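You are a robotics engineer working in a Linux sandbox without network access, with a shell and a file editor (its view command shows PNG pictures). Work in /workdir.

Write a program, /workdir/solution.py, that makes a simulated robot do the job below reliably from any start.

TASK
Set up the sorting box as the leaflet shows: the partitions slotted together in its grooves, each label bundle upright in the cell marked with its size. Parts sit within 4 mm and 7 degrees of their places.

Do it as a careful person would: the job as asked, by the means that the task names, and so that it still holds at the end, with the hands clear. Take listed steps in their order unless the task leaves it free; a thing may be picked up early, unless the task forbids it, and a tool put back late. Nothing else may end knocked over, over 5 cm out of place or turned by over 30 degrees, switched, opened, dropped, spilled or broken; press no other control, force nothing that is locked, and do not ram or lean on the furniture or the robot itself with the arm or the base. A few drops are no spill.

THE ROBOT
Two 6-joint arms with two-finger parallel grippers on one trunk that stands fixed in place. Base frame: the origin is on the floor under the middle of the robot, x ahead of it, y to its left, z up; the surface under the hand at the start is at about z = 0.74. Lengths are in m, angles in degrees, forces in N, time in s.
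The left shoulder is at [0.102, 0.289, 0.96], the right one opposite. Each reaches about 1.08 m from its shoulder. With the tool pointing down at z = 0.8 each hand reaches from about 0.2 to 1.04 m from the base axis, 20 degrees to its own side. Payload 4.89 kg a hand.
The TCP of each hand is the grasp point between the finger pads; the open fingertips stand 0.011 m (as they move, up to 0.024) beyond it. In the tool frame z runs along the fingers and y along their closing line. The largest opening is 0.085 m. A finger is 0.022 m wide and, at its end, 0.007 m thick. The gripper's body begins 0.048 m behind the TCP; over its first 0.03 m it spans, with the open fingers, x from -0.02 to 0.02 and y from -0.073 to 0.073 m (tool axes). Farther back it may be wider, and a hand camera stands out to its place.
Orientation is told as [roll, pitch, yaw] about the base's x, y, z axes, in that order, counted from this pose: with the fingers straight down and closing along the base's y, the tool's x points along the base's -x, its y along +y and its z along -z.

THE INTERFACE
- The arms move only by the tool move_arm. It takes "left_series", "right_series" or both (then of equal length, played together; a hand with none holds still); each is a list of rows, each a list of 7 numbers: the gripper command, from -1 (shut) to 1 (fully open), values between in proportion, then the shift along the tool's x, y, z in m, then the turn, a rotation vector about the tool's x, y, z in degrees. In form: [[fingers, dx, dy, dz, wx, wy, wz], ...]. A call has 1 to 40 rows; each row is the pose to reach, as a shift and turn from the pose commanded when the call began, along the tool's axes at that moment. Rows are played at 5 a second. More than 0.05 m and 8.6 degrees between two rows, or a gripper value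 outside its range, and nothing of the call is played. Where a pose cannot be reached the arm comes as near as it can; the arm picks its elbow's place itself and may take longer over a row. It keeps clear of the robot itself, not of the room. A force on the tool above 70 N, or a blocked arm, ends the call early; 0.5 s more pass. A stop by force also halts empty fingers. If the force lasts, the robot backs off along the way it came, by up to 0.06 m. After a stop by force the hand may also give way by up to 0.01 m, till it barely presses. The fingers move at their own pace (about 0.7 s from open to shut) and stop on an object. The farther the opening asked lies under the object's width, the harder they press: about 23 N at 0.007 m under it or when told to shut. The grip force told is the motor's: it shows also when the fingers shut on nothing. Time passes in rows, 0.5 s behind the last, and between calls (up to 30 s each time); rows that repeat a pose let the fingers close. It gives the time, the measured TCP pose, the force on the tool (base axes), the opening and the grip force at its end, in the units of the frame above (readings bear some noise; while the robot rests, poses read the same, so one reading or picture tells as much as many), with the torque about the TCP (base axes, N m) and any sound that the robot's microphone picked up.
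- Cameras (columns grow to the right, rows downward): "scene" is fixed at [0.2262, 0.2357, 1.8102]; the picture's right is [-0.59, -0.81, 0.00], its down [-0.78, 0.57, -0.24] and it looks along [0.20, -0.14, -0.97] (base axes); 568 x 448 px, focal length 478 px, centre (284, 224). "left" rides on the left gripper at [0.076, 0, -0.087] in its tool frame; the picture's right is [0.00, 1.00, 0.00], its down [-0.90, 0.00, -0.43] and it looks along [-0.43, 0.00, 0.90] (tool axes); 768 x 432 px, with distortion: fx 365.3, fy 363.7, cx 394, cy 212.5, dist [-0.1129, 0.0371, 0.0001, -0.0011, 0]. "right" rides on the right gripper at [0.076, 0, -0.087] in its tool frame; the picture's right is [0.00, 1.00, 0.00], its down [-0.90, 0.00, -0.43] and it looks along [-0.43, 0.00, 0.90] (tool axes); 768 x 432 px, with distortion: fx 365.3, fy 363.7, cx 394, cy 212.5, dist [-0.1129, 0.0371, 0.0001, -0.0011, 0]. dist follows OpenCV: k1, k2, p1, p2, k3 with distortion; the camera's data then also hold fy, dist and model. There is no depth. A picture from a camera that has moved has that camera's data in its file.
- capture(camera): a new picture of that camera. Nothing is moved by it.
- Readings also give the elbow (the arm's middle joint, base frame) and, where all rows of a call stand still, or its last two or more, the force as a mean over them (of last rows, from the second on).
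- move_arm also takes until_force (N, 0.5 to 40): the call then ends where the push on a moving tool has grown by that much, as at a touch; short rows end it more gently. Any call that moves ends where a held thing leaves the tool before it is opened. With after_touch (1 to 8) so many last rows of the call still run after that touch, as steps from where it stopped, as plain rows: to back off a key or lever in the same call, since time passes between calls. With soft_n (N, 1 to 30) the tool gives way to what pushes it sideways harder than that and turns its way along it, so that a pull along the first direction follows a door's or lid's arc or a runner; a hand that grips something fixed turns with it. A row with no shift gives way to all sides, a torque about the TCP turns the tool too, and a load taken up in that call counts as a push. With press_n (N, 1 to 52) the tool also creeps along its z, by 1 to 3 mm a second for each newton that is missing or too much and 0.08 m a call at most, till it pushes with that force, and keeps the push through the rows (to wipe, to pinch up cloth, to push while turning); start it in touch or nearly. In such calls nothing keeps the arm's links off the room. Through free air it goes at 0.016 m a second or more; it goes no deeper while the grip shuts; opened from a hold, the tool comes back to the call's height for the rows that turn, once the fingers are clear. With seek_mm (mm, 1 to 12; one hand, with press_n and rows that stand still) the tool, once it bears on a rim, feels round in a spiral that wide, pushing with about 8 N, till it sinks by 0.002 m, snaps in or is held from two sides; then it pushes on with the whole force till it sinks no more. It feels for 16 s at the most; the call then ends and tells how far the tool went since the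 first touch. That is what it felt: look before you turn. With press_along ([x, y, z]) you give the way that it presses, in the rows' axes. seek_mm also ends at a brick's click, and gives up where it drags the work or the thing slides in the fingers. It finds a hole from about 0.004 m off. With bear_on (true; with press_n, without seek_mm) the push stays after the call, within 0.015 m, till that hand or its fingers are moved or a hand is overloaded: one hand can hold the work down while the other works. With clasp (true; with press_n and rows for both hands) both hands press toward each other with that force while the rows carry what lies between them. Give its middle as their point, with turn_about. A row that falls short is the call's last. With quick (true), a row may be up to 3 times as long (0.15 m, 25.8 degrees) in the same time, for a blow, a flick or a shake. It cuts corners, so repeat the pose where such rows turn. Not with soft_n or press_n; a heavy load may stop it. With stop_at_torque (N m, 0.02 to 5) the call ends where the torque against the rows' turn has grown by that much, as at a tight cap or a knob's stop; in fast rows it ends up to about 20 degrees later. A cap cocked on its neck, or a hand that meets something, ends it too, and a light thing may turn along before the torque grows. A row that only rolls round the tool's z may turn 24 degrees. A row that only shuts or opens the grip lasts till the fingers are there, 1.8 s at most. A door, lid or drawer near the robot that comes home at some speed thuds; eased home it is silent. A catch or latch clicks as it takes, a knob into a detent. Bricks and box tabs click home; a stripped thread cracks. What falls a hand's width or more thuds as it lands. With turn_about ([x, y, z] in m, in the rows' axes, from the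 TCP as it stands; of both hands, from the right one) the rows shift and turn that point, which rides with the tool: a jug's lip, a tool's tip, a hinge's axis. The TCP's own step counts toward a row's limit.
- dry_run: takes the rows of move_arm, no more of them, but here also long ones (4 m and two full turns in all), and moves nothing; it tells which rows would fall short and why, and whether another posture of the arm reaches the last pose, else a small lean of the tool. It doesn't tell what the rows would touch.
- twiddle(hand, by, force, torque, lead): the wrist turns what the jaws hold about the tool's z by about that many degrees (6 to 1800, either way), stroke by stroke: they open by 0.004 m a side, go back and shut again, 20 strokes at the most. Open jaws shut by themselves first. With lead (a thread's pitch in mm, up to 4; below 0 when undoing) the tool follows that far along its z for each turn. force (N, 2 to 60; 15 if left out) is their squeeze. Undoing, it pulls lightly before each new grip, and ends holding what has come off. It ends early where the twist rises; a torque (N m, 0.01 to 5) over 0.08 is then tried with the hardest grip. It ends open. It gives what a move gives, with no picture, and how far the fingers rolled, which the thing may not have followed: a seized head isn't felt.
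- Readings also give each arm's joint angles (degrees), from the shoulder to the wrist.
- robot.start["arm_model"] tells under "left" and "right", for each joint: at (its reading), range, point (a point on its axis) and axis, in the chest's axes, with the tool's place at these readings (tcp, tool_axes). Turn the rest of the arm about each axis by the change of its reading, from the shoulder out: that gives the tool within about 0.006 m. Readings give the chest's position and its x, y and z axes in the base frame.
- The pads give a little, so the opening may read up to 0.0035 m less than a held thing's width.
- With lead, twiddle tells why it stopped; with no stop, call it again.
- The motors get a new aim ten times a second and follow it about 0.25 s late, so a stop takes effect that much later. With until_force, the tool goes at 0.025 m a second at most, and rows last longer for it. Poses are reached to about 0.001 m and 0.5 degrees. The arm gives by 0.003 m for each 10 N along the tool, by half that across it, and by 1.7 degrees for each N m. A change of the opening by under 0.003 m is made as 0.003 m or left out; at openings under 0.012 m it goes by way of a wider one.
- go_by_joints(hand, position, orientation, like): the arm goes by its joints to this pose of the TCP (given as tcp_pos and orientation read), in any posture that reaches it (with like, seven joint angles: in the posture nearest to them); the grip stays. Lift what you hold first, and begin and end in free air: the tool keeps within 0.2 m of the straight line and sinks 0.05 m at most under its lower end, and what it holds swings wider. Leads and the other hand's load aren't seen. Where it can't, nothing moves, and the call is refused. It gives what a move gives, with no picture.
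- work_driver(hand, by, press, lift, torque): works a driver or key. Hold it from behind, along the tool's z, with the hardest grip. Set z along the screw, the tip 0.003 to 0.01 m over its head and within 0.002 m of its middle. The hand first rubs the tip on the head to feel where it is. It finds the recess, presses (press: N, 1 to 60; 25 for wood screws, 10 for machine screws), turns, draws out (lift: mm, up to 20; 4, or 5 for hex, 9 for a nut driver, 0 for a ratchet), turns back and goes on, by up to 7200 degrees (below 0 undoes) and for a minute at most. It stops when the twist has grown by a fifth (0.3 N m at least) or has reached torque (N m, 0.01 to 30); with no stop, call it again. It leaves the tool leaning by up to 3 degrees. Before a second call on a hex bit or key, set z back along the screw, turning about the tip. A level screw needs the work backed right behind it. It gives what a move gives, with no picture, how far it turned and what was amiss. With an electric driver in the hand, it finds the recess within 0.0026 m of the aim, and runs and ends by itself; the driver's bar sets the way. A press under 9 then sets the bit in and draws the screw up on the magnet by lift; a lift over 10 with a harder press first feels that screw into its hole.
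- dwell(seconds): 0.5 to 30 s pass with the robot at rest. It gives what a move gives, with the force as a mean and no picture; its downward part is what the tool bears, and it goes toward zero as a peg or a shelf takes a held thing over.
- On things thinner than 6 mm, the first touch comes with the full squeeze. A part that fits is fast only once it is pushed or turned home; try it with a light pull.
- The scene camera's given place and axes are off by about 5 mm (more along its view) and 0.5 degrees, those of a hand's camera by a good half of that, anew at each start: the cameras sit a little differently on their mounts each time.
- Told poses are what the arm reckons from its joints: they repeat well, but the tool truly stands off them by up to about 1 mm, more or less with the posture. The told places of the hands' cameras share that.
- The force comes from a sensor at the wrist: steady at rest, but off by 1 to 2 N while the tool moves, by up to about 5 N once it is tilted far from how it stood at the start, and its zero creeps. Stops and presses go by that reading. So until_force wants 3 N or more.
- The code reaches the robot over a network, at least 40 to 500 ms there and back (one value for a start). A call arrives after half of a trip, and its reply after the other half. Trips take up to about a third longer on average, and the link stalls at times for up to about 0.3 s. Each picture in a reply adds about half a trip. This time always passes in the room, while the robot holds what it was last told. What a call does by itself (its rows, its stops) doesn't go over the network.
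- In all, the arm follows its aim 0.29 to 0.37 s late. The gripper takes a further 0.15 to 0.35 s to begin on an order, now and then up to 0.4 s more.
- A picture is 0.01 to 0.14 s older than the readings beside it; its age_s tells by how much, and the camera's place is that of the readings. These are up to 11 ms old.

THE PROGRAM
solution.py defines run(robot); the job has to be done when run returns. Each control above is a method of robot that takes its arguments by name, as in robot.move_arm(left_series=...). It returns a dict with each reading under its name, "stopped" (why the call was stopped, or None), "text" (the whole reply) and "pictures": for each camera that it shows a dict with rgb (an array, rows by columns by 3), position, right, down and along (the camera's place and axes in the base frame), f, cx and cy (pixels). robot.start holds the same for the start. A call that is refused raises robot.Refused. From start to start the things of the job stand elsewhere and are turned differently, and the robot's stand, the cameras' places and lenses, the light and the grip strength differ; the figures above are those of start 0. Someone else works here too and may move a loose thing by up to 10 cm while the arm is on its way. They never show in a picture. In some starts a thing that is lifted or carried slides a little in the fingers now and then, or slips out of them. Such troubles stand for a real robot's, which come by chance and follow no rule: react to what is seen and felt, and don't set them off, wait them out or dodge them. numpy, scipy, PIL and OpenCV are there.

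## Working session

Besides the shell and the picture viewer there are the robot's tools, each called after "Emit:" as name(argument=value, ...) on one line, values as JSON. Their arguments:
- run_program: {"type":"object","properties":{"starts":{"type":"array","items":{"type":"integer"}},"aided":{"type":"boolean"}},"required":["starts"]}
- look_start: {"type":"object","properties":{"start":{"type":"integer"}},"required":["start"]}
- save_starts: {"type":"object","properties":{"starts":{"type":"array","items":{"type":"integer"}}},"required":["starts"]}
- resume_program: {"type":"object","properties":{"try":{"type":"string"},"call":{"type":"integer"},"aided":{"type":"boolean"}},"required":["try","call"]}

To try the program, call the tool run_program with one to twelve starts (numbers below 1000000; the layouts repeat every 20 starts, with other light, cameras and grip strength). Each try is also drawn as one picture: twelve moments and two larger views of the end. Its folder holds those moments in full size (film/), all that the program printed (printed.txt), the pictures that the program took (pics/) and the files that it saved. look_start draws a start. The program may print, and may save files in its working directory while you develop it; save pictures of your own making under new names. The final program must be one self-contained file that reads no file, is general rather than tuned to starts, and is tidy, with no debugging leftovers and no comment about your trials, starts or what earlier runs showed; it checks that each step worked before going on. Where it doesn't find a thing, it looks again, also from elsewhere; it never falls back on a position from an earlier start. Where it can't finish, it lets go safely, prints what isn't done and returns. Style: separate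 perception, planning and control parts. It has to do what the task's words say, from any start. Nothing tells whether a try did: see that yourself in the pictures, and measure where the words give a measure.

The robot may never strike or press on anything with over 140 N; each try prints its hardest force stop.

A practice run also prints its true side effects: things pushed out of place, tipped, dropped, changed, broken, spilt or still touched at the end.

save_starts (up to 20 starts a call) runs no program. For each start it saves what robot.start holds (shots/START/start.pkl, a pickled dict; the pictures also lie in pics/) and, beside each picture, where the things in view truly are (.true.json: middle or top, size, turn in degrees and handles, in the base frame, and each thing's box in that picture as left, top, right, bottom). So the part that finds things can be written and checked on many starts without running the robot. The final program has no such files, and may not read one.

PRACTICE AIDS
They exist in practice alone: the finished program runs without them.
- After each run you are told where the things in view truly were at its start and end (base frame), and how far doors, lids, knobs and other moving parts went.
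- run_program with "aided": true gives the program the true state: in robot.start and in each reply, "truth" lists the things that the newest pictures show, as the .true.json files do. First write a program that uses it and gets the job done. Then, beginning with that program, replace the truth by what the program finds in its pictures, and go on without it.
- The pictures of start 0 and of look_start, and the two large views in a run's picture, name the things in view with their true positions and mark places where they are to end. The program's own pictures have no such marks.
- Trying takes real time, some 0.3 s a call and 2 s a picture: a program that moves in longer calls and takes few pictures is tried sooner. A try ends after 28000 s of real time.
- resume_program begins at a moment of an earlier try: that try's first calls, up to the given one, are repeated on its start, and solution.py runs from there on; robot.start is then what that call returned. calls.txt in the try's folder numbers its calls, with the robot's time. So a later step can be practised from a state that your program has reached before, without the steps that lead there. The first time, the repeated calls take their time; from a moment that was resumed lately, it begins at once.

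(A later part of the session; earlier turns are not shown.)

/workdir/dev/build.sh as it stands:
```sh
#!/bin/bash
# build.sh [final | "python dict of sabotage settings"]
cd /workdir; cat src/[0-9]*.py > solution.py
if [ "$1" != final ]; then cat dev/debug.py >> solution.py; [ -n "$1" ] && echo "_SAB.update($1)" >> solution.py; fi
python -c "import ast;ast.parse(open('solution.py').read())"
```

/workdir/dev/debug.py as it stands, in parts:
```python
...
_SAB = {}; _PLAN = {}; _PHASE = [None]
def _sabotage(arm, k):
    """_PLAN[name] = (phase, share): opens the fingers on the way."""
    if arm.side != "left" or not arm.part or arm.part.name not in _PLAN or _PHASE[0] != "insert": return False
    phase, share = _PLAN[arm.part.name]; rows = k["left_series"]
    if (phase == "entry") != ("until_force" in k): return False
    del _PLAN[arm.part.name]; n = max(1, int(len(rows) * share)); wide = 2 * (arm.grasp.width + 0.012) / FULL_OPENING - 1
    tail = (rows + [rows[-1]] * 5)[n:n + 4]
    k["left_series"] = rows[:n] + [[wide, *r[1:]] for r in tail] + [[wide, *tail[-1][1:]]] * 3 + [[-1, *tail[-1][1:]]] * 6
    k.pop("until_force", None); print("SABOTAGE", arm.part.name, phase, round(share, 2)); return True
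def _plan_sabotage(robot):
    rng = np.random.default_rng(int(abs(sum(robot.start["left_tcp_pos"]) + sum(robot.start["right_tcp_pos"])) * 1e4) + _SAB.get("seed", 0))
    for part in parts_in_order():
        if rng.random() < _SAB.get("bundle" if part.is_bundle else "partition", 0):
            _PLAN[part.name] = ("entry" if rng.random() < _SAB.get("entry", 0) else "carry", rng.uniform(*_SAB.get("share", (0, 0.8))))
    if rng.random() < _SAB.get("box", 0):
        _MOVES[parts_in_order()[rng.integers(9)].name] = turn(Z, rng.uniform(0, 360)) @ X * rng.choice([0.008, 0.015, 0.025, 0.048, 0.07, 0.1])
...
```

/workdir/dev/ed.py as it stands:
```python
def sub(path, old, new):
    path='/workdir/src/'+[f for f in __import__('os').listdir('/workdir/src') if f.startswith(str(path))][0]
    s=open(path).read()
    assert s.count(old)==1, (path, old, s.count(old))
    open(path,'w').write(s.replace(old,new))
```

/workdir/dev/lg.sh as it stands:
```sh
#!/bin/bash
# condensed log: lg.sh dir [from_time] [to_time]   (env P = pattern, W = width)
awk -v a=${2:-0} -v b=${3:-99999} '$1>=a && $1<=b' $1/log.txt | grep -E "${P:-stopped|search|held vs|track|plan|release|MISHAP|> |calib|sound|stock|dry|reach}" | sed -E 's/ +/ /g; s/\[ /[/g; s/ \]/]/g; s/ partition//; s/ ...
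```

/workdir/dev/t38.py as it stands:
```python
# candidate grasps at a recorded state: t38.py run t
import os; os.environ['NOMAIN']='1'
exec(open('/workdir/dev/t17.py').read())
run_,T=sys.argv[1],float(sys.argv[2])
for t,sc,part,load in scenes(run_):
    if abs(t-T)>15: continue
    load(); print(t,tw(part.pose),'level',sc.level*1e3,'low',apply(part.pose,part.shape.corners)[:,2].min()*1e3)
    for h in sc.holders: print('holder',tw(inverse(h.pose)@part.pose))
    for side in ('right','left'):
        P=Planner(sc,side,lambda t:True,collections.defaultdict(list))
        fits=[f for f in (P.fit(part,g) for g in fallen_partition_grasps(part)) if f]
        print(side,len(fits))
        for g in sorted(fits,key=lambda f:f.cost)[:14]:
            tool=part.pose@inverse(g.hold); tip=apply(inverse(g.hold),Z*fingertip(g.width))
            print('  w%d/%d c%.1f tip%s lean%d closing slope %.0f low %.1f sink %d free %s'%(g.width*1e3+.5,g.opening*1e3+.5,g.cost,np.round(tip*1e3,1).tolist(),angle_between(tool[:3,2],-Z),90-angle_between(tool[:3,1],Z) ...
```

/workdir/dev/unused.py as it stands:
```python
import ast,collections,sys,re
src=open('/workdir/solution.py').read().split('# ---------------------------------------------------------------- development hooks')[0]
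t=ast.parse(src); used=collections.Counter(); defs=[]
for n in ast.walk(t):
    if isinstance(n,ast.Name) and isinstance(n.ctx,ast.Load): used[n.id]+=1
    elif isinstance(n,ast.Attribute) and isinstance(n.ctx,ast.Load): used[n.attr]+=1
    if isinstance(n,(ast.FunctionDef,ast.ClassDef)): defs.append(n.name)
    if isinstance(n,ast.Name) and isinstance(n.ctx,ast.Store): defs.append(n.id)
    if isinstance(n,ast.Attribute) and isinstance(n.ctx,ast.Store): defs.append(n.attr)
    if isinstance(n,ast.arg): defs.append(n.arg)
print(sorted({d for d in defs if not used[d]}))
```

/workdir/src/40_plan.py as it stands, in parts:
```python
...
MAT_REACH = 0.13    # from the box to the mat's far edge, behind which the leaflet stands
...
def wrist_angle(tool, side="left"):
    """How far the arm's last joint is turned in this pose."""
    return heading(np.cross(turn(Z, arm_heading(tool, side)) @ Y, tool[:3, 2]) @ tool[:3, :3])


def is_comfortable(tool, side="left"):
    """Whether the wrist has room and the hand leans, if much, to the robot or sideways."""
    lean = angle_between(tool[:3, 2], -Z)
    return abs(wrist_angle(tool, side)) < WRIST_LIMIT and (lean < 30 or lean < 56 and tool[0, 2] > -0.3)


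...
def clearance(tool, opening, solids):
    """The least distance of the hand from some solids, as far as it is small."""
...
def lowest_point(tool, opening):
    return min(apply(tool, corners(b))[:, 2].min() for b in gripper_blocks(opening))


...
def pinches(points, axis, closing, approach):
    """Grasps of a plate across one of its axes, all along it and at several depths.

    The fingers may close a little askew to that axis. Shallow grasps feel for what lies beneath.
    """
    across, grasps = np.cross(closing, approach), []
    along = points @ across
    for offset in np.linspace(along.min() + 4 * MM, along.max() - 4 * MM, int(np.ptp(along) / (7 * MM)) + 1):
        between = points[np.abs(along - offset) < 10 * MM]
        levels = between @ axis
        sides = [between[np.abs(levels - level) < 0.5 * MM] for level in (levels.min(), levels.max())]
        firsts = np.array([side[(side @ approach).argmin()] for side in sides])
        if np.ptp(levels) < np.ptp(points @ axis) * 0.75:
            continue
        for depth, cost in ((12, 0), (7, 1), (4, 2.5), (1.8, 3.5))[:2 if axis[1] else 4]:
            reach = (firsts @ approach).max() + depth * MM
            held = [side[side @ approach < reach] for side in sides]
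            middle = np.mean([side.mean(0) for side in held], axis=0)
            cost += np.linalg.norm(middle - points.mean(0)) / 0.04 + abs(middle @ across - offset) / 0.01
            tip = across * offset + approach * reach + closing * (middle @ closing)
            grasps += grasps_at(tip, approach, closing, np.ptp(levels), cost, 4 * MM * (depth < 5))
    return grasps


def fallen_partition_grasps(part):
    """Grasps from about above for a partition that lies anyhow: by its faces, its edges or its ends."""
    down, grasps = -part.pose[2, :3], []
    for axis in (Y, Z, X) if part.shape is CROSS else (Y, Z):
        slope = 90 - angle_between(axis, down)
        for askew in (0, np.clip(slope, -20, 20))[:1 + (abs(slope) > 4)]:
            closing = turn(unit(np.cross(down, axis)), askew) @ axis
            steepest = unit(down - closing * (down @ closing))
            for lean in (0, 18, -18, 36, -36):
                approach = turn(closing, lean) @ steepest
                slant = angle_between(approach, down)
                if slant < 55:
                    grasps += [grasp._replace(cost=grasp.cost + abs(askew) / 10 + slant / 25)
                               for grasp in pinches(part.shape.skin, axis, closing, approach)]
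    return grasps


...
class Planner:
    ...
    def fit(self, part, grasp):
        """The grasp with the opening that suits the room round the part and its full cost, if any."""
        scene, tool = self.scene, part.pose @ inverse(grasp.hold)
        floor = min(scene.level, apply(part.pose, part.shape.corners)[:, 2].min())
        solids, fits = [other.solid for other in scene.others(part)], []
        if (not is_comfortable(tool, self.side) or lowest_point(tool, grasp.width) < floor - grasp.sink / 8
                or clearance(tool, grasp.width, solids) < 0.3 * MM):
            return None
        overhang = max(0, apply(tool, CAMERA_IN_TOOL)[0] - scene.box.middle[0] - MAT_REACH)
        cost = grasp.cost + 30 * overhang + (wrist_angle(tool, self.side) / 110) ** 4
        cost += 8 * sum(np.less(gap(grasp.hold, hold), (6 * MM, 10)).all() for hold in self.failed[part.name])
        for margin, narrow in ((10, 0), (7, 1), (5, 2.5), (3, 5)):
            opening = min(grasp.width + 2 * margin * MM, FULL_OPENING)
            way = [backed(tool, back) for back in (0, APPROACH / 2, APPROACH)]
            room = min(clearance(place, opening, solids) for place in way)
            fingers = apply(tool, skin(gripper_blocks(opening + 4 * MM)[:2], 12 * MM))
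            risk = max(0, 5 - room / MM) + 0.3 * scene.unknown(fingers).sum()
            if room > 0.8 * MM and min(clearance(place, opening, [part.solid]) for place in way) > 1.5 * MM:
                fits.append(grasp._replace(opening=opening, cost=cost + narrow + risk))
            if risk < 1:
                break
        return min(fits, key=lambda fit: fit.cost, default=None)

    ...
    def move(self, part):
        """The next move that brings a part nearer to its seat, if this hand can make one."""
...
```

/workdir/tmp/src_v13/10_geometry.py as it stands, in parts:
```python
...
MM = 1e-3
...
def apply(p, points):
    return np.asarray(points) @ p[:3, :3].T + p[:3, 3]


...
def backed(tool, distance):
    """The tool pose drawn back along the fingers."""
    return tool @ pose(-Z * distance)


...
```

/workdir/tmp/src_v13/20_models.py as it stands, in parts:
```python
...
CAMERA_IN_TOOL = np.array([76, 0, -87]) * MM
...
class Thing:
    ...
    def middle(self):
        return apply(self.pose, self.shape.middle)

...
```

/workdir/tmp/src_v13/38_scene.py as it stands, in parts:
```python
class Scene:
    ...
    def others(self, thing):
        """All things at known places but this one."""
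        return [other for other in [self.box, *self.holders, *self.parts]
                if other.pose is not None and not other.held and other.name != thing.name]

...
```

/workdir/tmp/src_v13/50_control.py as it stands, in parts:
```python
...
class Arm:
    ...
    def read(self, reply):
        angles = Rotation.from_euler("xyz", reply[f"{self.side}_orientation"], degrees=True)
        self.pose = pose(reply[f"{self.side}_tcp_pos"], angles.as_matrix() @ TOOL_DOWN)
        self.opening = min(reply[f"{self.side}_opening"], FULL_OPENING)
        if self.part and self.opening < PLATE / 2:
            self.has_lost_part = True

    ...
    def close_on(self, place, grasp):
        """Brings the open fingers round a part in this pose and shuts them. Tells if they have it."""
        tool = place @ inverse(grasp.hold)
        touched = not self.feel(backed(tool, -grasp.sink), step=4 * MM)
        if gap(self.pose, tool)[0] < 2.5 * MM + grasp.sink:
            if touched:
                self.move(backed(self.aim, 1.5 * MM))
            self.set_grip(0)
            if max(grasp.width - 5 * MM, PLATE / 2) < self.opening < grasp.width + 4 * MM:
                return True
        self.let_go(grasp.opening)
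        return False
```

```bash
cd /workdir; export OMP_NUM_THREADS=1; python - <<'EOF'
exec(open('/workdir/dev/ed.py').read())
sub(40,'''    along = points @ across
    for offset in np.linspace(along.min() + 4 * MM, along.max() - 4 * MM, int(np.ptp(along) / (7 * MM)) + 1):
''','''    along = points @ across
    for offset in np.linspace(along.min() - MM, along.max() + MM, int(np.ptp(along) / (6 * MM)) + 1):
''')
sub(40,'''for grasp in pinches(part.shape.skin, axis, closing, approach)]''','''for grasp in pinches(part.shape.edge_points, axis, closing, approach)]''')
sub(40,'''        solids, fits = [other.solid for other in scene.others(part)], []
        if (not is_comfortable(tool, self.side) or lowest_point(tool, grasp.width) < floor - grasp.sink / 8
                or clearance(tool, grasp.width, solids) < 0.3 * MM):
            return None
        overhang = max(0, apply(tool, CAMERA_IN_TOOL)[0] - scene.box.middle[0] - MAT_REACH)
        cost = grasp.cost + 30 * overhang + (wrist_angle(tool, self.side) / 110) ** 4
''','''        solids, fits = [other.solid for other in scene.others(part)], []
        headroom = lowest_point(tool, grasp.width) - floor
        if (not is_comfortable(tool, self.side) or headroom < -grasp.sink / 8
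                or clearance(backed(tool, -grasp.sink / 2), grasp.width, solids) < 0.3 * MM):
            return None
        overhang = max(0, apply(tool, CAMERA_IN_TOOL)[0] - scene.box.middle[0] - MAT_REACH)
        cost = grasp.cost + 30 * overhang + (wrist_angle(tool, self.side) / 110) ** 4
        cost += 4 * max(0, 1 - headroom / MM)
''')
sub(50,'''            if touched:
                self.move(backed(self.aim, 1.5 * MM))
''','''            if touched or grasp.sink:    # as they shut, the fingertips are to bear down only lightly
                swing = lowest_point(tool, grasp.opening) - lowest_point(tool, grasp.width)
                self.move(backed(self.aim, swing - 1.5 * MM))
''')
EOF
python dev/t38.py runs/028_start325 165 | head -20
R=$(ls -d runs/02[1-8]_start* | while read d; do [ -f $d/states.pkl ] && echo $d; done); (timeout 540 python dev/t17.py 0 2 $R > tmp/new0.txt 2>&1 & timeout 540 python dev/t17.py 1 2 $R > tmp/new1.txt 2>&1; wait)
cat > dev/cmp.py <<'EOF'
import re,sys
def rd(p):
    d={}
    for k in '01':
        for l in open(p+k+'.txt'):
            w=l.split(); d[w[0],w[1]]=l.strip()
    return d
a,b=rd(sys.argv[1]),rd(sys.argv[2]); print(len(a),len(b))
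for k in sorted(a):
    if k not in b: continue
    f=lambda l: re.sub(r' \d+s$','',l[l.index(' L '):]).replace(' L None','').replace(' A None','').replace(' R None','').replace(', ',',')
    if f(a[k])!=f(b[k]): print(*k,a[k].split()[2],'|',f(a[k]),'->',f(b[k]))
EOF
python dev/cmp.py tmp/old tmp/new
```

```text
165.3 [554.14 270.02 762.69] [ 82.98 -83.21 -59.06] level 749.3405487100473 low 749.9557663899252
holder [ 0.1   1.88 12.72] [  -0.28 -146.75 -104.04]
holder [  -0.04 -148.37   12.68] [  0.27 146.77 104.2 ]
holder [  0.41 -73.28  12.47] [  -0.03 -146.58 -104.26]
right 14
  w34/54 c9.7 tip[-74.0, -5.5, 19.2] lean0 closing slope -0 low 1.7 sink 4 free True
  w34/54 c9.8 tip[-76.9, -2.9, 18.3] lean18 closing slope -0 low 1.0 sink 4 free True
  w34/54 c12.2 tip[-61.7, -0.3, 17.0] lean19 closing slope -19 low -0.5 sink 4 free True
  w34/54 c12.2 tip[-76.9, -2.9, 18.3] lean18 closing slope 0 low 1.0 sink 4 free True
  w34/54 c12.3 tip[-74.0, -5.5, 19.2] lean0 closing slope 0 low 1.7 sink 4 free True
  w29/49 c12.9 tip[-78.6, -1.3, 15.1] lean36 closing slope -0 low 0.5 sink 4 free True
  w34/54 c13.4 tip[61.7, -0.3, 17.0] lean19 closing slope -19 low -0.2 sink 4 free True
  w34/54 c14.9 tip[-61.7, -0.3, 17.0] lean19 closing slope 19 low -0.5 sink 4 free True
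  w29/49 c15.3 tip[-78.6, -1.3, 15.1] lean36 closing slope 0 low 0.5 sink 4 free True
  w34/54 c15.7 tip[61.7, -0.3, 17.0] lean19 closing slope 19 low -0.2 sink 4 free True
  w34/48 c16.1 tip[-55.5, -0.3, 17.0] lean19 closing slope -19 low -0.5 sink 4 free True
  w34/48 c16.6 tip[55.5, -0.3, 17.0] lean19 closing slope -19 low -0.2 sink 4 free True
  w34/48 c18.8 tip[-55.5, -0.3, 17.0] lean19 closing slope 19 low -0.5 sink 4 free True
  w34/48 c18.9 tip[55.5, -0.3, 17.0] lean19 closing slope 19 low -0.2 sink 4 free True
left 14
105 105
02182 212 left |  R w74/85 c1.3 tip[0,-5,16] lean0 ->  R w74/85 c1.2 tip[0,-5,18] lean0
02183 250 right |  R w74/85 c4.6 tip[0,-2,33] lean0 ->  R w74/85 c5.4 tip[0,0,38] lean0
02187 168 long |  R w34/54 c3.8 tip[-62,3,17] lean1 ->  R w34/54 c4.3 tip[-61,1,17] lean1
02187 475 left |  R w34/54 c1.0 tip[33,-10,17] lean0 ->  R w74/85 c1.0 tip[0,-11,-1] lean0
02188 329 right |  R w74/85 c3.7 tip[0,0,22] lean0 ->  R w34/54 c4.6 tip[-25,0,17] lean0
02193 261 left |  R w34/54 c4.4 tip[26,0,17] lean0 ->  R w34/54 c4.3 tip[25,0,17] lean0
02193 564 right |  R w34/54 c3.3 tip[-31,-3,17] lean36 ->  R w34/54 c4.4 tip[31,0,17] lean18
02195 186 left |  R w74/85 c4.2 tip[0,1,4] lean31 ->  A w34/54 c6.1 tip[31,-1,17] lean14 rest
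022101 289 right |  R w34/54 c2.0 tip[32,5,17] lean0 ->  R w34/54 c3.2 tip[25,1,17] lean0
022102 192 left |  R w34/54 c1.1 tip[-27,-5,17] lean5 ->  R w34/54 c1.1 tip[-23,-7,17] lean5
022105 306 right |  R w34/54 c1.0 tip[33,10,17] lean0 ->  R w34/54 c1.3 tip[32,10,17] lean0
022106 142 long |  R w34/54 c4.3 tip[-69,-2,17] lean0 ->  R w34/54 c5.5 tip[-68,0,17] lean0
022106 230 long |  R w34/54 c0.0 tip[-3,5,17] lean0 ->  R w34/54 c0.2 tip[-6,5,17] lean0
022106 391 left |  R w34/54 c0.9 tip[23,6,17] lean4 ->  R w34/54 c1.3 tip[28,10,17] lean4
022108 325 right |  L w3/23 c0.0 tip[0,0,35] lean24 R w3/23 c2.5 tip[-30,0,23] lean36 ->  L w3/23 c0.0 tip[0,0,35] lean24 R w3/23 c2.3 tip[-23,0,30] lean36
022109 197 left |  A w34/40 c14.2 tip[26,-2,17] lean22 rest ->  R w64/84 c8.3 tip[0,5,43] lean0
022109 270 left |  R w74/85 c1.7 tip[0,5,32] lean0 ->  R w74/85 c2.2 tip[0,8,36] lean0
022109 437 right |  R w34/54 c1.7 tip[27,5,17] lean18 ->  R w34/54 c1.5 tip[24,9,17] lean4
023100 377 left |  R w34/44 c6.2 tip[26,2,17] lean0 A w43/57 c3.9 tip[7,2,22] lean0 rest ->  R w34/44 c7.0 tip[25,0,17] lean0 A w43/63 c4.0 tip[6,0,22] lean0 rest
023103 296 right |  R w74/85 c1.5 tip[0,-5,10] lean0 ->  R w74/85 c1.7 tip[0,-5,12] lean0
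023103 426 right |  R w34/48 c10.9 tip[-33,0,17] lean1 A w34/48 c11.0 tip[-33,0,17] lean1 rest ->  R w34/48 c11.2 tip[-32,0,17] lean1 A w34/48 c11.3 tip[-32,0,17] lean1 rest
023103 577 right |  A w43/57 c11.2 tip[-19,2,22] lean18 rest ->  A w43/57 c11.6 tip[-13,0,22] lean0 rest
023103 640 right |  R w74/85 c4.2 tip[0,0,10] lean0 ->  R w74/85 c4.2 tip[0,0,12] lean0
023201 152 long |  L w3/23 c0.2 tip[0,0,20] lean27 R w3/23 c2.6 tip[15,0,36] lean36 ->  L w3/23 c0.2 tip[0,0,20] lean27 R w3/23 c2.6 tip[-3,0,36] lean36
023201 279 left |  R w34/54 c0.9 tip[27,5,17] lean0 ->  R w34/54 c0.9 tip[23,7,17] lean0
023206 258 left |  R w34/54 c1.6 tip[27,-6,17] lean17 ->  R w34/54 c2.6 tip[27,-4,17] lean17
023206 409 left |  R w74/85 c2.7 tip[0,-2,21] lean0 ->  R w74/85 c3.6 tip[0,0,18] lean0
023212 164 long |  R w34/54 c1.4 tip[-45,-6,17] lean1 ->  R w34/54 c1.5 tip[-53,-7,17] lean1
023215 170 long |  R w34/54 c2.3 tip[-68,10,17] lean0 ->  R w34/54 c2.3 tip[-52,5,17] lean18
023215 392 left |  R w74/85 c4.0 tip[-1,8,33] lean0 ->  R w74/85 c4.2 tip[0,0,25] lean8
023215 612 right |  L w3/23 c0.0 tip[0,0,35] lean24 R w3/23 c2.5 tip[-30,0,23] lean36 ->  L w3/23 c0.0 tip[0,0,35] lean24 R w3/23 c2.3 tip[-23,0,30] lean36
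023217 210 left |  R w74/85 c4.4 tip[0,-1,27] lean4 ->  R w74/85 c4.2 tip[0,-1,25] lean4
024222 270 left |  R w74/85 c3.6 tip[0,0,21] lean0 ->  R w74/85 c5.1 tip[0,-2,13] lean18
024227 166 long |  R w34/54 c4.3 tip[-69,2,17] lean0 ->  R w34/54 c5.5 tip[-62,-1,17] lean0
024227 442 long |  R w34/54 c2.8 tip[-62,-3,17] lean0 ->  R w34/54 c2.8 tip[-60,-4,17] lean0
024227 686 left |  R w34/54 c1.3 tip[27,5,17] lean8 ->  R w34/54 c1.3 tip[23,7,17] lean8
024227 907 right |  R w74/85 c3.6 tip[0,0,22] lean0 ->  R w74/85 c3.7 tip[0,0,12] lean0
024230 479 right |  R w34/54 c0.7 tip[25,-8,17] lean0 ->  R w74/85 c0.9 tip[0,-10,12] lean15
024230 598 right |  R w34/54 c3.3 tip[-26,-2,17] lean0 ->  R w34/54 c4.2 tip[-25,0,17] lean0
024231 332 right |  R w34/54 c1.1 tip[-33,-10,17] lean0 ->  R w34/54 c1.5 tip[-38,-11,17] lean0
024231 509 right |  R w34/54 c1.0 tip[31,9,17] lean1 ->  R w34/54 c1.8 tip[25,4,17] lean1
024233 228 left |  L w3/23 c0.0 tip[0,0,35] lean25 R w3/23 c2.5 tip[27,0,28] lean36 ->  L w3/23 c0.0 tip[0,0,35] lean25 R w3/23 c2.4 tip[23,0,29] lean36
024233 932 left |  R w74/85 c3.1 tip[0,-2,27] lean0 ->  R w34/54 c4.2 tip[-25,0,17] lean0
024236 278 right |  R w74/85 c1.2 tip[0,-4,22] lean1 ->  R w74/85 c1.1 tip[0,-3,19] lean1
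025222 246 left |  R w74/85 c2.1 tip[0,-5,39] lean0 ->  R w74/85 c2.2 tip[0,-5,38] lean0
025227 233 left |  R w74/85 c2.2 tip[0,-3,24] lean18 ->  R w64/84 c2.2 tip[0,-7,47] lean18
025227 457 left |  R w34/54 c0.9 tip[27,-5,17] lean0 ->  R w34/54 c1.0 tip[23,-6,17] lean0
025227 578 left |  R w74/85 c4.2 tip[0,0,10] lean1 ->  R w34/54 c4.2 tip[-24,0,17] lean18
025227 691 left |  R w74/85 c6.5 tip[0,-3,5] lean18 A w74/85 c6.9 tip[0,-3,5] lean18 rest ->  R w74/85 c12.5 tip[0,-3,7] lean18 A w74/85 c10.9 tip[0,-6,2] lean36 rest
025227 865 right |  R w34/54 c0.9 tip[27,5,17] lean0 ->  R w34/54 c1.8 tip[27,3,17] lean0
025233 232 left |  L w3/23 c0.0 tip[0,0,35] lean23 R w3/23 c2.5 tip[-30,0,23] lean36 ->  L w3/23 c0.0 tip[0,0,35] lean23 R w3/23 c2.3 tip[-22,0,30] lean36
025240 308 right |  R w74/85 c0.1 tip[0,10,21] lean0 ->  R w74/85 c0.2 tip[0,10,18] lean0
025243 353 right |  R w74/85 c1.1 tip[0,-9,7] lean8 ->  R w74/85 c1.4 tip[0,-10,6] lean19
025243 503 right |  R w34/54 c0.8 tip[26,-10,17] lean0 ->  R w34/54 c0.7 tip[25,-10,17] lean0
026261 240 left |  L w3/23 c0.0 tip[0,0,35] lean23 R w3/23 c2.5 tip[-30,0,23] lean36 ->  L w3/23 c0.0 tip[0,0,35] lean23 R w3/23 c2.3 tip[-23,0,30] lean36
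026266 142 long |  R w34/54 c8.9 tip[-70,5,15] lean35 A w3/23 c5.1 tip[0,3,22] lean18 rest ->  R w34/54 c9.5 tip[-74,8,14] lean31 A w3/23 c5.3 tip[-4,3,25] lean25 rest
026266 219 long |  R w34/54 c6.0 tip[-69,0,17] lean15 ->  R w34/54 c8.4 tip[-74,5,19] lean0
026266 599 left |  R w34/54 c2.5 tip[-26,2,17] lean18 ->  R w34/54 c3.5 tip[-24,3,17] lean18
026268 452 right |  R w74/85 c3.3 tip[0,2,22] lean0 ->  R w74/85 c3.2 tip[0,2,18] lean0
026270 169 long |  R w34/54 c5.7 tip[69,2,17] lean0 ->  R w34/54 c6.5 tip[68,0,17] lean0 A w34/54 c5.5 tip[62,-1,17] lean0 rest
026270 397 left |  R w74/85 c0.2 tip[0,10,16] lean0 ->  R w74/85 c0.0 tip[0,10,18] lean0
026271 162 long |  R w34/54 c6.2 tip[69,0,17] lean14 A w34/54 c6.5 tip[69,0,17] lean14 rest ->  R w34/54 c9.9 tip[-76,-2,18] lean18 A w34/54 c10.2 tip[74,0,17] lean14 rest
026271 261 long |  R w34/54 c7.5 tip[69,-6,19] lean3 A w3/23 c6.3 tip[69,-3,12] lean46 rest ->  R w34/54 c8.2 tip[68,-6,19] lean3 A w3/23 c6.2 tip[68,-3,12] lean46 rest
026271 467 left |  R w34/54 c4.5 tip[33,0,17] lean0 ->  R w34/54 c4.8 tip[32,0,17] lean0
026274 161 long |  R w34/54 c6.3 tip[-69,-2,17] lean1 A w34/54 c5.2 tip[-69,-2,17] lean1 rest -> 
027304 277 left |  R w34/54 c6.9 tip[-33,0,17] lean0 A w34/54 c6.9 tip[-33,0,17] lean0 rest ->  R w34/54 c8.5 tip[-32,0,17] lean0 A w34/54 c8.4 tip[-32,0,17] lean0 rest
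028321 293 right |  R w74/85 c2.3 tip[0,-4,26] lean7 ->  R w74/85 c3.0 tip[1,-7,16] lean0
028325 165 long |  R w34/54 c5.9 tip[-62,0,17] lean19 ->  R w34/54 c9.7 tip[-74,-6,19] lean0 A w34/54 c12.2 tip[-62,0,17] lean19 rest
028325 464 long |  R w34/54 c6.0 tip[-69,0,17] lean16 ->  R w34/54 c8.6 tip[-74,-5,19] lean0 A w34/54 c10.7 tip[-62,0,17] lean16 rest
028325 738 long |  R w34/54 c6.3 tip[-69,0,17] lean16 A w34/54 c6.5 tip[-69,0,17] lean16 rest ->  R w34/54 c10.4 tip[-62,0,17] lean16 A w34/54 c10.6 tip[-62,0,17] lean16 rest
028325 839 long |  R w34/54 c4.6 tip[-55,2,17] lean15 ->  R w34/54 c4.5 tip[-49,2,17] lean15
028332 150 long |  R w34/54 c5.8 tip[69,0,17] lean12 ->  R w34/54 c10.0 tip[74,-4,18] lean0 A w34/54 c10.8 tip[-74,0,17] lean12 rest
028334 158 long |  R w34/54 c5.5 tip[-69,1,17] lean0 -> 
```

```bash
cd /workdir; export OMP_NUM_THREADS=1; python - <<'EOF'
exec(open('/workdir/dev/ed.py').read())
sub(40,'''    along = points @ across
    for offset in np.linspace(along.min() - MM, along.max() + MM, int(np.ptp(along) / (6 * MM)) + 1):
''','''    along = points @ across
    offsets = np.linspace(along.min() + 4 * MM, along.max() - 4 * MM, int(np.ptp(along) / (7 * MM)) + 1)
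    for offset in (offsets[0] - 5 * MM, *offsets, offsets[-1] + 5 * MM):
''')
sub(40,'''        if np.ptp(levels) < np.ptp(points @ axis) * 0.75:
            continue
''','''        off_centre = max(np.abs(side @ across - offset).min() for side in sides)
        if np.ptp(levels) < np.ptp(points @ axis) * 0.75 or off_centre > 6 * MM:
            continue
''')
sub(40,'''pinches(part.shape.edge_points, axis''','''pinches(part.shape.skin, axis''')
sub(40,'''clearance(backed(tool, -grasp.sink / 2), grasp.width, solids) < 0.3 * MM''','''clearance(tool, grasp.width, solids) < 0.3 * MM''')
EOF
R=$(ls -d runs/02[1-8]_start* | while read d; do [ -f $d/states.pkl ] && echo $d; done); (timeout 560 python dev/t17.py 0 2 $R > tmp/new0.txt 2>&1 & timeout 560 python dev/t17.py 1 2 $R > tmp/new1.txt 2>&1; wait)
python dev/cmp.py tmp/old tmp/new
```

```text
105 105
02187 475 left |  R w34/54 c1.0 tip[33,-10,17] lean0 ->  R w74/85 c0.8 tip[0,-11,-1] lean0
022109 197 left |  A w34/40 c14.2 tip[26,-2,17] lean22 rest ->  A w34/40 c19.8 tip[26,-2,17] lean22 rest
023100 377 left |  R w34/44 c6.2 tip[26,2,17] lean0 A w43/57 c3.9 tip[7,2,22] lean0 rest ->  R w34/44 c7.1 tip[26,0,17] lean0 A w43/63 c4.0 tip[7,0,22] lean0 rest
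023103 577 right |  A w43/57 c11.2 tip[-19,2,22] lean18 rest ->  A w43/57 c11.5 tip[-13,0,22] lean0 rest
023206 409 left |  R w74/85 c2.7 tip[0,-2,21] lean0 ->  R w74/85 c3.7 tip[0,0,21] lean0
023215 392 left |  R w74/85 c4.0 tip[-1,8,33] lean0 ->  R w74/85 c4.1 tip[0,0,27] lean8
024230 598 right |  R w34/54 c3.3 tip[-26,-2,17] lean0 ->  R w34/54 c4.3 tip[-26,0,17] lean0
024233 932 left |  R w74/85 c3.1 tip[0,-2,27] lean0 ->  R w74/85 c4.1 tip[0,0,27] lean0
026266 219 long |  R w34/54 c6.0 tip[-69,0,17] lean15 ->  R w34/54 c8.1 tip[-74,5,19] lean0 A w34/54 c9.4 tip[-65,-1,17] lean36 rest
026268 452 right |  R w74/85 c3.3 tip[0,2,22] lean0 ->  R w74/85 c3.3 tip[0,10,22] lean0
026271 162 long |  R w34/54 c6.2 tip[69,0,17] lean14 A w34/54 c6.5 tip[69,0,17] lean14 rest ->  R w34/54 c9.7 tip[69,0,17] lean14 A w34/54 c9.9 tip[69,0,17] lean14 rest
026271 261 long |  R w34/54 c7.5 tip[69,-6,19] lean3 A w3/23 c6.3 tip[69,-3,12] lean46 rest ->  R w34/54 c8.0 tip[69,-6,19] lean3 A w3/23 c6.3 tip[69,-3,12] lean46 rest
028325 165 long |  R w34/54 c5.9 tip[-62,0,17] lean19 ->  R w34/54 c9.2 tip[-77,-3,18] lean18 A w34/54 c10.2 tip[-65,0,17] lean36 rest
028325 464 long |  R w34/54 c6.0 tip[-69,0,17] lean16 ->  R w34/54 c8.3 tip[-74,-5,19] lean0 A w34/54 c9.9 tip[-65,0,17] lean36 rest
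028325 738 long |  R w34/54 c6.3 tip[-69,0,17] lean16 A w34/54 c6.5 tip[-69,0,17] lean16 rest ->  R w34/54 c10.2 tip[-69,0,17] lean16 A w34/54 c10.4 tip[-69,0,17] lean16 rest
028332 150 long |  R w34/54 c5.8 tip[69,0,17] lean12 ->  R w34/54 c9.7 tip[74,-4,18] lean0 A w34/54 c10.5 tip[-74,0,17] lean12 rest
```

```bash
cd /workdir; P="#|held vs|follow box|MISHAP|> |release|track" W=190 dev/lg.sh runs/028_start339 100 235 | grep -v capture | head -90
```

```text
 100.3 #38 l rows 4 feel at [556.2 117.3 828.] off [-0.2 -0.1 0.1] [-0. -0.2 -0.2] op 23.2 F [-0.3 -0.5 0.8] j7 -72 
 103.3 #39 l rows 11 feel at [556.3 117.3 793.4] off [-0.2 -0.1 -0.3] [-0. -0.2 -0.2] op 23.2 F [0.5 -0.1 -0.2] j7 -72 
 105.7 #40 l rows 5 at [555.8 117.3 793.4] off [-0.2 -0.6 -0.2] [0.1 0.2 0.1] op 2.9 F [-1.6 -0.1 -0.6] j7 -72 
 107.9 #41 l rows 7 at [556.6 117.2 812.9] off [-0.3 0.3 0.3] [-0. 0.2 0.1] op 2.9 F [0.1 -0.5 0.2] j7 -72 
 110.2 #42 l rows 7 at [556.7 117.5 904.2] off [0.1 0.4 -0.2] [-0. 0.1 0.1] op 2.9 F [-0.5 -0.2 -0.5] j7 -72 
 110.2 > insert
 112.7 #43 l rows 8 at [481.7 -44. 864.5] off [-0.2 0.2 0.3] [-0. -0.2 0.1] op 2.9 F [-0.1 -0.8 1.1] j7 -56 
 117.7 #44 r rows 21 at [518.3 -367.6 997.6] off [0.1 -0.5 0.4] [0.1 0.1 -0.] op 85.0 F [-0.1 -0.7 -0.8] j7 -100 
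 120.3 #45 r rows 9 at [607.9 -223.6 930.7] off [0.4 -0.4 -0.1] [0.1 -0. 0.1] op 85.0 F [0. -2.1 -1.5] j7 -135 
 122.7 #46 l rows 8 feel at [481.8 -44. 852.9] off [-0.2 0.3 -0.1] [-0. -0.2 0.1] op 2.9 F [-0.1 -1.2 -0.3] j7 -56 
 122.7 follow box q0.82 [-0. 0.5 -0.] [-0. 0. -0.1]
 122.7 held vs seat True [0.1 0.4 46.7] [-0.1 3.7 0.1] dbg3
 127.7 #49 l rows 12 feel at [482.4 -45.4 840.9] off [-2.6 0.1 -1.] [-0.2 0.4 -0.1] op 2.9 F [-0.7 -1.4 2.8] j7 -55 STOP10 force on the tool changed by as muc
 127.7 follow box q0.81 [-0.2 0. 0.] [-0. -0. 0.1]
 127.7 held vs seat True [-1.6 -1.1 35.3] [0.3 2.5 -0.4] dbg4
 132.8 #52 l rows 5 at [482.3 -45.3 852.4] off [0.1 -0.1 1.1] [0.1 -0.2 -0.] op 2.9 F [0. -0.8 -0.8] j7 -55 
 134.2 #53 l rows 3 feel at [481.2 -44.5 852.4] off [-0. 0.2 1.1] [0.1 -0.2 0.1] op 2.9 F [-0.3 -0.8 -0.2] j7 -55 
 134.2 follow box q0.84 [-0.1 -0.4 0.] [-0. 0. -0.]
 134.2 held vs seat True [-1.3 -0.3 46.7] [0.3 3.3 0.2] dbg5
 139.7 #56 l rows 12 feel at [481.1 -41.9 838.3] off [-0.8 0.4 0.9] [0.3 -0.1 -0.2] op 2.9 F [-1. -2.3 0.8] j7 -55 
 139.7 follow box q0.83 [-0.5 0.2 0.] [-0. -0. -0.]
 139.7 held vs seat True [0.5 -0.1 32.7] [0.4 3.5 0.2] dbg6
 143.7 #59 l rows 7 feel at [481. -43.9 835.4] off [0.7 0.3 -2.8] [-0.1 -1.5 0.2] op 2.9 F [0.3 -1.1 0.] j7 -55 STOP6 force on the tool changed by as much
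 143.7 follow box q0.84 [-0.9 0.1 0.] [-0. 0. -0.1]
 143.7 held vs seat True [-1.4 -0.1 30.2] [-0.1 2.4 0.] dbg7
 147.9 #62 l rows 6 at [480.9 -43.6 853.3] off [0.3 -0.1 -0.1] [0.1 -0. 0.] op 2.9 F [-0.5 -0.2 -0.9] j7 -55 
 149.3 #63 l rows 3 feel at [481. -43.5 853.2] off [-0.2 0.1 0.] [0. -0. -0.] op 2.9 F [-0.3 0. -0.3] j7 -55 
 149.3 follow box q0.86 [-0.1 -0.2 -0.] [-0. -0. 0.1]
 149.3 held vs seat True [-1.9 -0.1 47.9] [0.1 3.1 0.1] dbg8
 155.0 #66 l rows 13 feel at [480.8 -38.6 839.1] off [0.1 -0.1 -0.3] [0.1 -0.1 -0.1] op 2.9 F [0.1 -2. 1.] j7 -56 
 155.0 follow box q0.82 [-2.6 0.1 0.] [-0. -0. -0.2]
 155.0 held vs seat True [0.2 -0.2 33.8] [0. 3.2 0.3] dbg9
 159.5 #69 l rows 7 feel at [480.8 -41.4 832.6] off [-0.3 0.2 -0.2] [0. -0.3 -0.1] op 2.9 F [-0.4 -0.2 0.] j7 -55 
 159.5 follow box q0.82 [-0.2 -0.2 -0.] [-0. -0. -0.]
 159.5 held vs seat True [0.7 0. 27.5] [0. 0.5 0.2] dbg10
 159.5 release height 0.0
 164.9 #72 l rows 12 feel at [480.9 -41.7 804.9] off [0.1 0.1 -0.8] [0. -0.3 -0.2] op 2.9 F [-0.4 -0.4 3.4] j7 -55 
 167.2 #73 l rows 5 at [480.9 -41.7 804.1] off [0.1 0.1 0.1] [-0.1 0.3 -0.2] op 12.8 F [-0.2 -0.6 0.3] j7 -54 
 169.2 #74 l rows 6 at [480.1 -42.8 839.1] off [-0.2 -0.2 0.1] [-0.1 0.2 -0.1] op 12.8 F [-0.5 -0.6 -0.4] j7 -54 
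 171.4 #75 l rows 7 at [479.9 -42.8 858.6] off [-0.2 -0.4 0.6] [-0.1 0.2 -0.1] op 12.8 F [0. 0. 0.] j7 -54 
 173.0 #76 l rows 4 at [480. -42.6 888.4] off [0. -0.2 0.1] [-0. 0.2 -0.1] op 12.8 F [-0.1 0.1 -1.] j7 -54 
 173.0 follow box q0.86 [-0.1 0.1 0.] [-0. -0. 0.]
 173.0 track long True seated True [-0.1 -0.2 0.1] [0.4 0. -0.] dbg11
 173.0 > fetch left cross
 173.0 > look_at left cross
 179.3 #79 r rows 21 at [339.7 -655.1 1132.8] off [-0.1 0.8 -0.] [-0. 0.1 -0.] op 85.0 F [-0.1 0.1 -0.4] j7 -47 
 181.9 #80 r rows 9 at [249.5 -799.5 1200.2] off [0.7 -0.2 -0.2] [0.1 0.2 -0.] op 85.0 F [0.5 0.3 0.2] j7 -22 
 186.8 #82 l rows 14 at [406.7 117.5 888.4] off [-0.3 -0. 0.1] [0.1 -0.1 0.4] op 85.0 F [-0.4 -0.3 -0.1] j7 14 
 190.4 #84 l rows 13 at [406.7 117.3 888.4] off [-0.3 0.3 0.1] [0.1 -0.2 -0.1] op 85.0 F [0.3 -0.3 -0.1] j7 -66 
 190.4 track left cross True seated False [76.6 -133.4 -11.3] [0.1 -0.2 -89.7] dbg12
 190.4 > pick left left cross
 194.4 #87 l rows 6 at [407.7 117.5 843.3] off [0.1 0.3 0.2] [-0.1 -0.3 0.1] op 23.2 F [0.1 -0.3 0.5] j7 -66 
 197.4 #88 l rows 11 feel at [407.5 117.4 808.2] off [-0. 0.2 0.3] [-0.1 -0.3 0.1] op 23.2 F [0.1 -0.3 0.2] j7 -66 
 199.8 #89 l rows 5 at [407.1 117.4 808.2] off [-0. -0.2 0.3] [0.1 -0.2 0.] op 2.9 F [-1.5 -0.5 0.4] j7 -66 
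 202.0 #90 l rows 7 at [407.3 117.3 828.4] off [-0.1 0. 0.] [-0.1 -0.2 0.1] op 2.9 F [-0.7 0.1 -0.3] j7 -66 
 204.0 #91 l rows 6 at [407. 117.5 888.7] off [0.1 -0.3 -0.2] [-0. -0.2 0.1] op 2.9 F [-0.6 -0.4 -0.6] j7 -66 
 204.0 > insert
 208.1 #92 l rows 16 at [476.7 -16.5 879.3] off [-0.2 -0. 0.3] [0. 0.2 0.2] op 2.9 F [-1. -0.2 -0.1] j7 34 
 213.1 #93 r rows 21 at [519.1 -363.9 997.6] off [0. -0.6 0.4] [-0.1 0.1 0.1] op 85.0 F [-0.5 -1.2 -1.] j7 -100 
 215.7 #94 r rows 9 at [608.8 -218.7 930.7] off [0.4 -0.4 -0.1] [0.1 -0.1 0.1] op 85.0 F [0. -1.4 -1.2] j7 -135 
 218.1 #95 l rows 8 feel at [476.8 -16.5 867.] off [-0.3 -0. 0.6] [0.1 0.2 0.3] op 2.9 F [-0.1 -0.4 0.2] j7 34 
 218.1 follow box q0.79 [0.2 -0.2 -0.] [0. -0. 0.]
 218.1 held vs seat True [-1.5 -0.1 47.6] [0. 6.3 -0.4] dbg13
 222.9 #98 l rows 12 feel at [474.9 -16.5 852.6] off [-0.5 0.1 0.4] [-0. -0.2 -0.2] op 2.9 F [1.6 -1.7 1.2] j7 35 
 222.9 follow box q0.76 [0.1 -0.5 0.] [0. -0. 0.3]
 222.9 held vs seat True [-0.1 0. 32.8] [-0.1 6.3 -0.] dbg14
 226.7 #101 l rows 8 feel at [481.3 -16.2 846.8] off [0.1 0.3 0.4] [-0.3 -0.2 0.1] op 2.9 F [-0.2 -0.3 -0.3] j7 33 
 226.7 follow box q0.76 [-0.2 -0.1 0.] [0. -0. 0.1]
 226.7 held vs seat True [-0. -0.2 26.7] [-0.3 -0.5 -0.1] dbg15
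 226.7 release height 0.0
 231.3 #104 l rows 12 feel at [481.3 -16.5 820.2] off [-0.5 -0.4 -1.1] [-0.2 0.2 0.1] op 2.9 F [0. -0.7 4.4] j7 33 
 233.9 #105 l rows 5 at [481.2 -16.5 820.4] off [-0.4 -0.4 -1.2] [-0.3 0.1 0.1] op 12.8 F [0.3 -0.6 0.3] j7 33 
```

```bash
cd /workdir; python - <<'EOF'
p='dev/debug.py'; s=open(p).read()
s=s.replace('''    if arm.side != "left" or not arm.part or arm.part.name not in _PLAN or _PHASE[0] != "insert": return False
    phase, share = _PLAN[arm.part.name]; rows = k["left_series"]
    if (phase == "entry") != ("until_force" in k): return False
''','''    if arm.side != "left" or not arm.part or arm.part.name not in _PLAN: return False
    phase, share = _PLAN[arm.part.name]; rows = k["left_series"]
    if phase == "lift":
        if _PHASE[0] == "insert" or abs(rows[-1][3]) < 0.04: return False
        rng = np.random.default_rng(int(share * 1e6)); off = rng.normal(0, 1, 6) * (0.003, 0.003, 0, 2, 2, 3)
        rows = [[r[0], *(np.array(r[1:]) + off).tolist()] for r in rows]
    elif _PHASE[0] != "insert" or (phase == "entry") != ("until_force" in k): return False
''')
s=s.replace('''_PLAN[part.name] = ("entry" if rng.random() < _SAB.get("entry", 0) else "carry", rng''','''_PLAN[part.name] = ("lift" if rng.random() < _SAB.get("lift", 0) else "entry" if rng.random() < _SAB.get("entry", 0) else "carry", rng''')
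open(p,'w').write(s)
EOF
dev/build.sh "dict(partition=0.75,bundle=0.1,lift=1,share=(0.1,0.7),seed=6)"; python dev/unused.py; awk 'length>110' src/*.py; cp -r src tmp/src_v14
```

```text
['_', '__init__', 'run']
```

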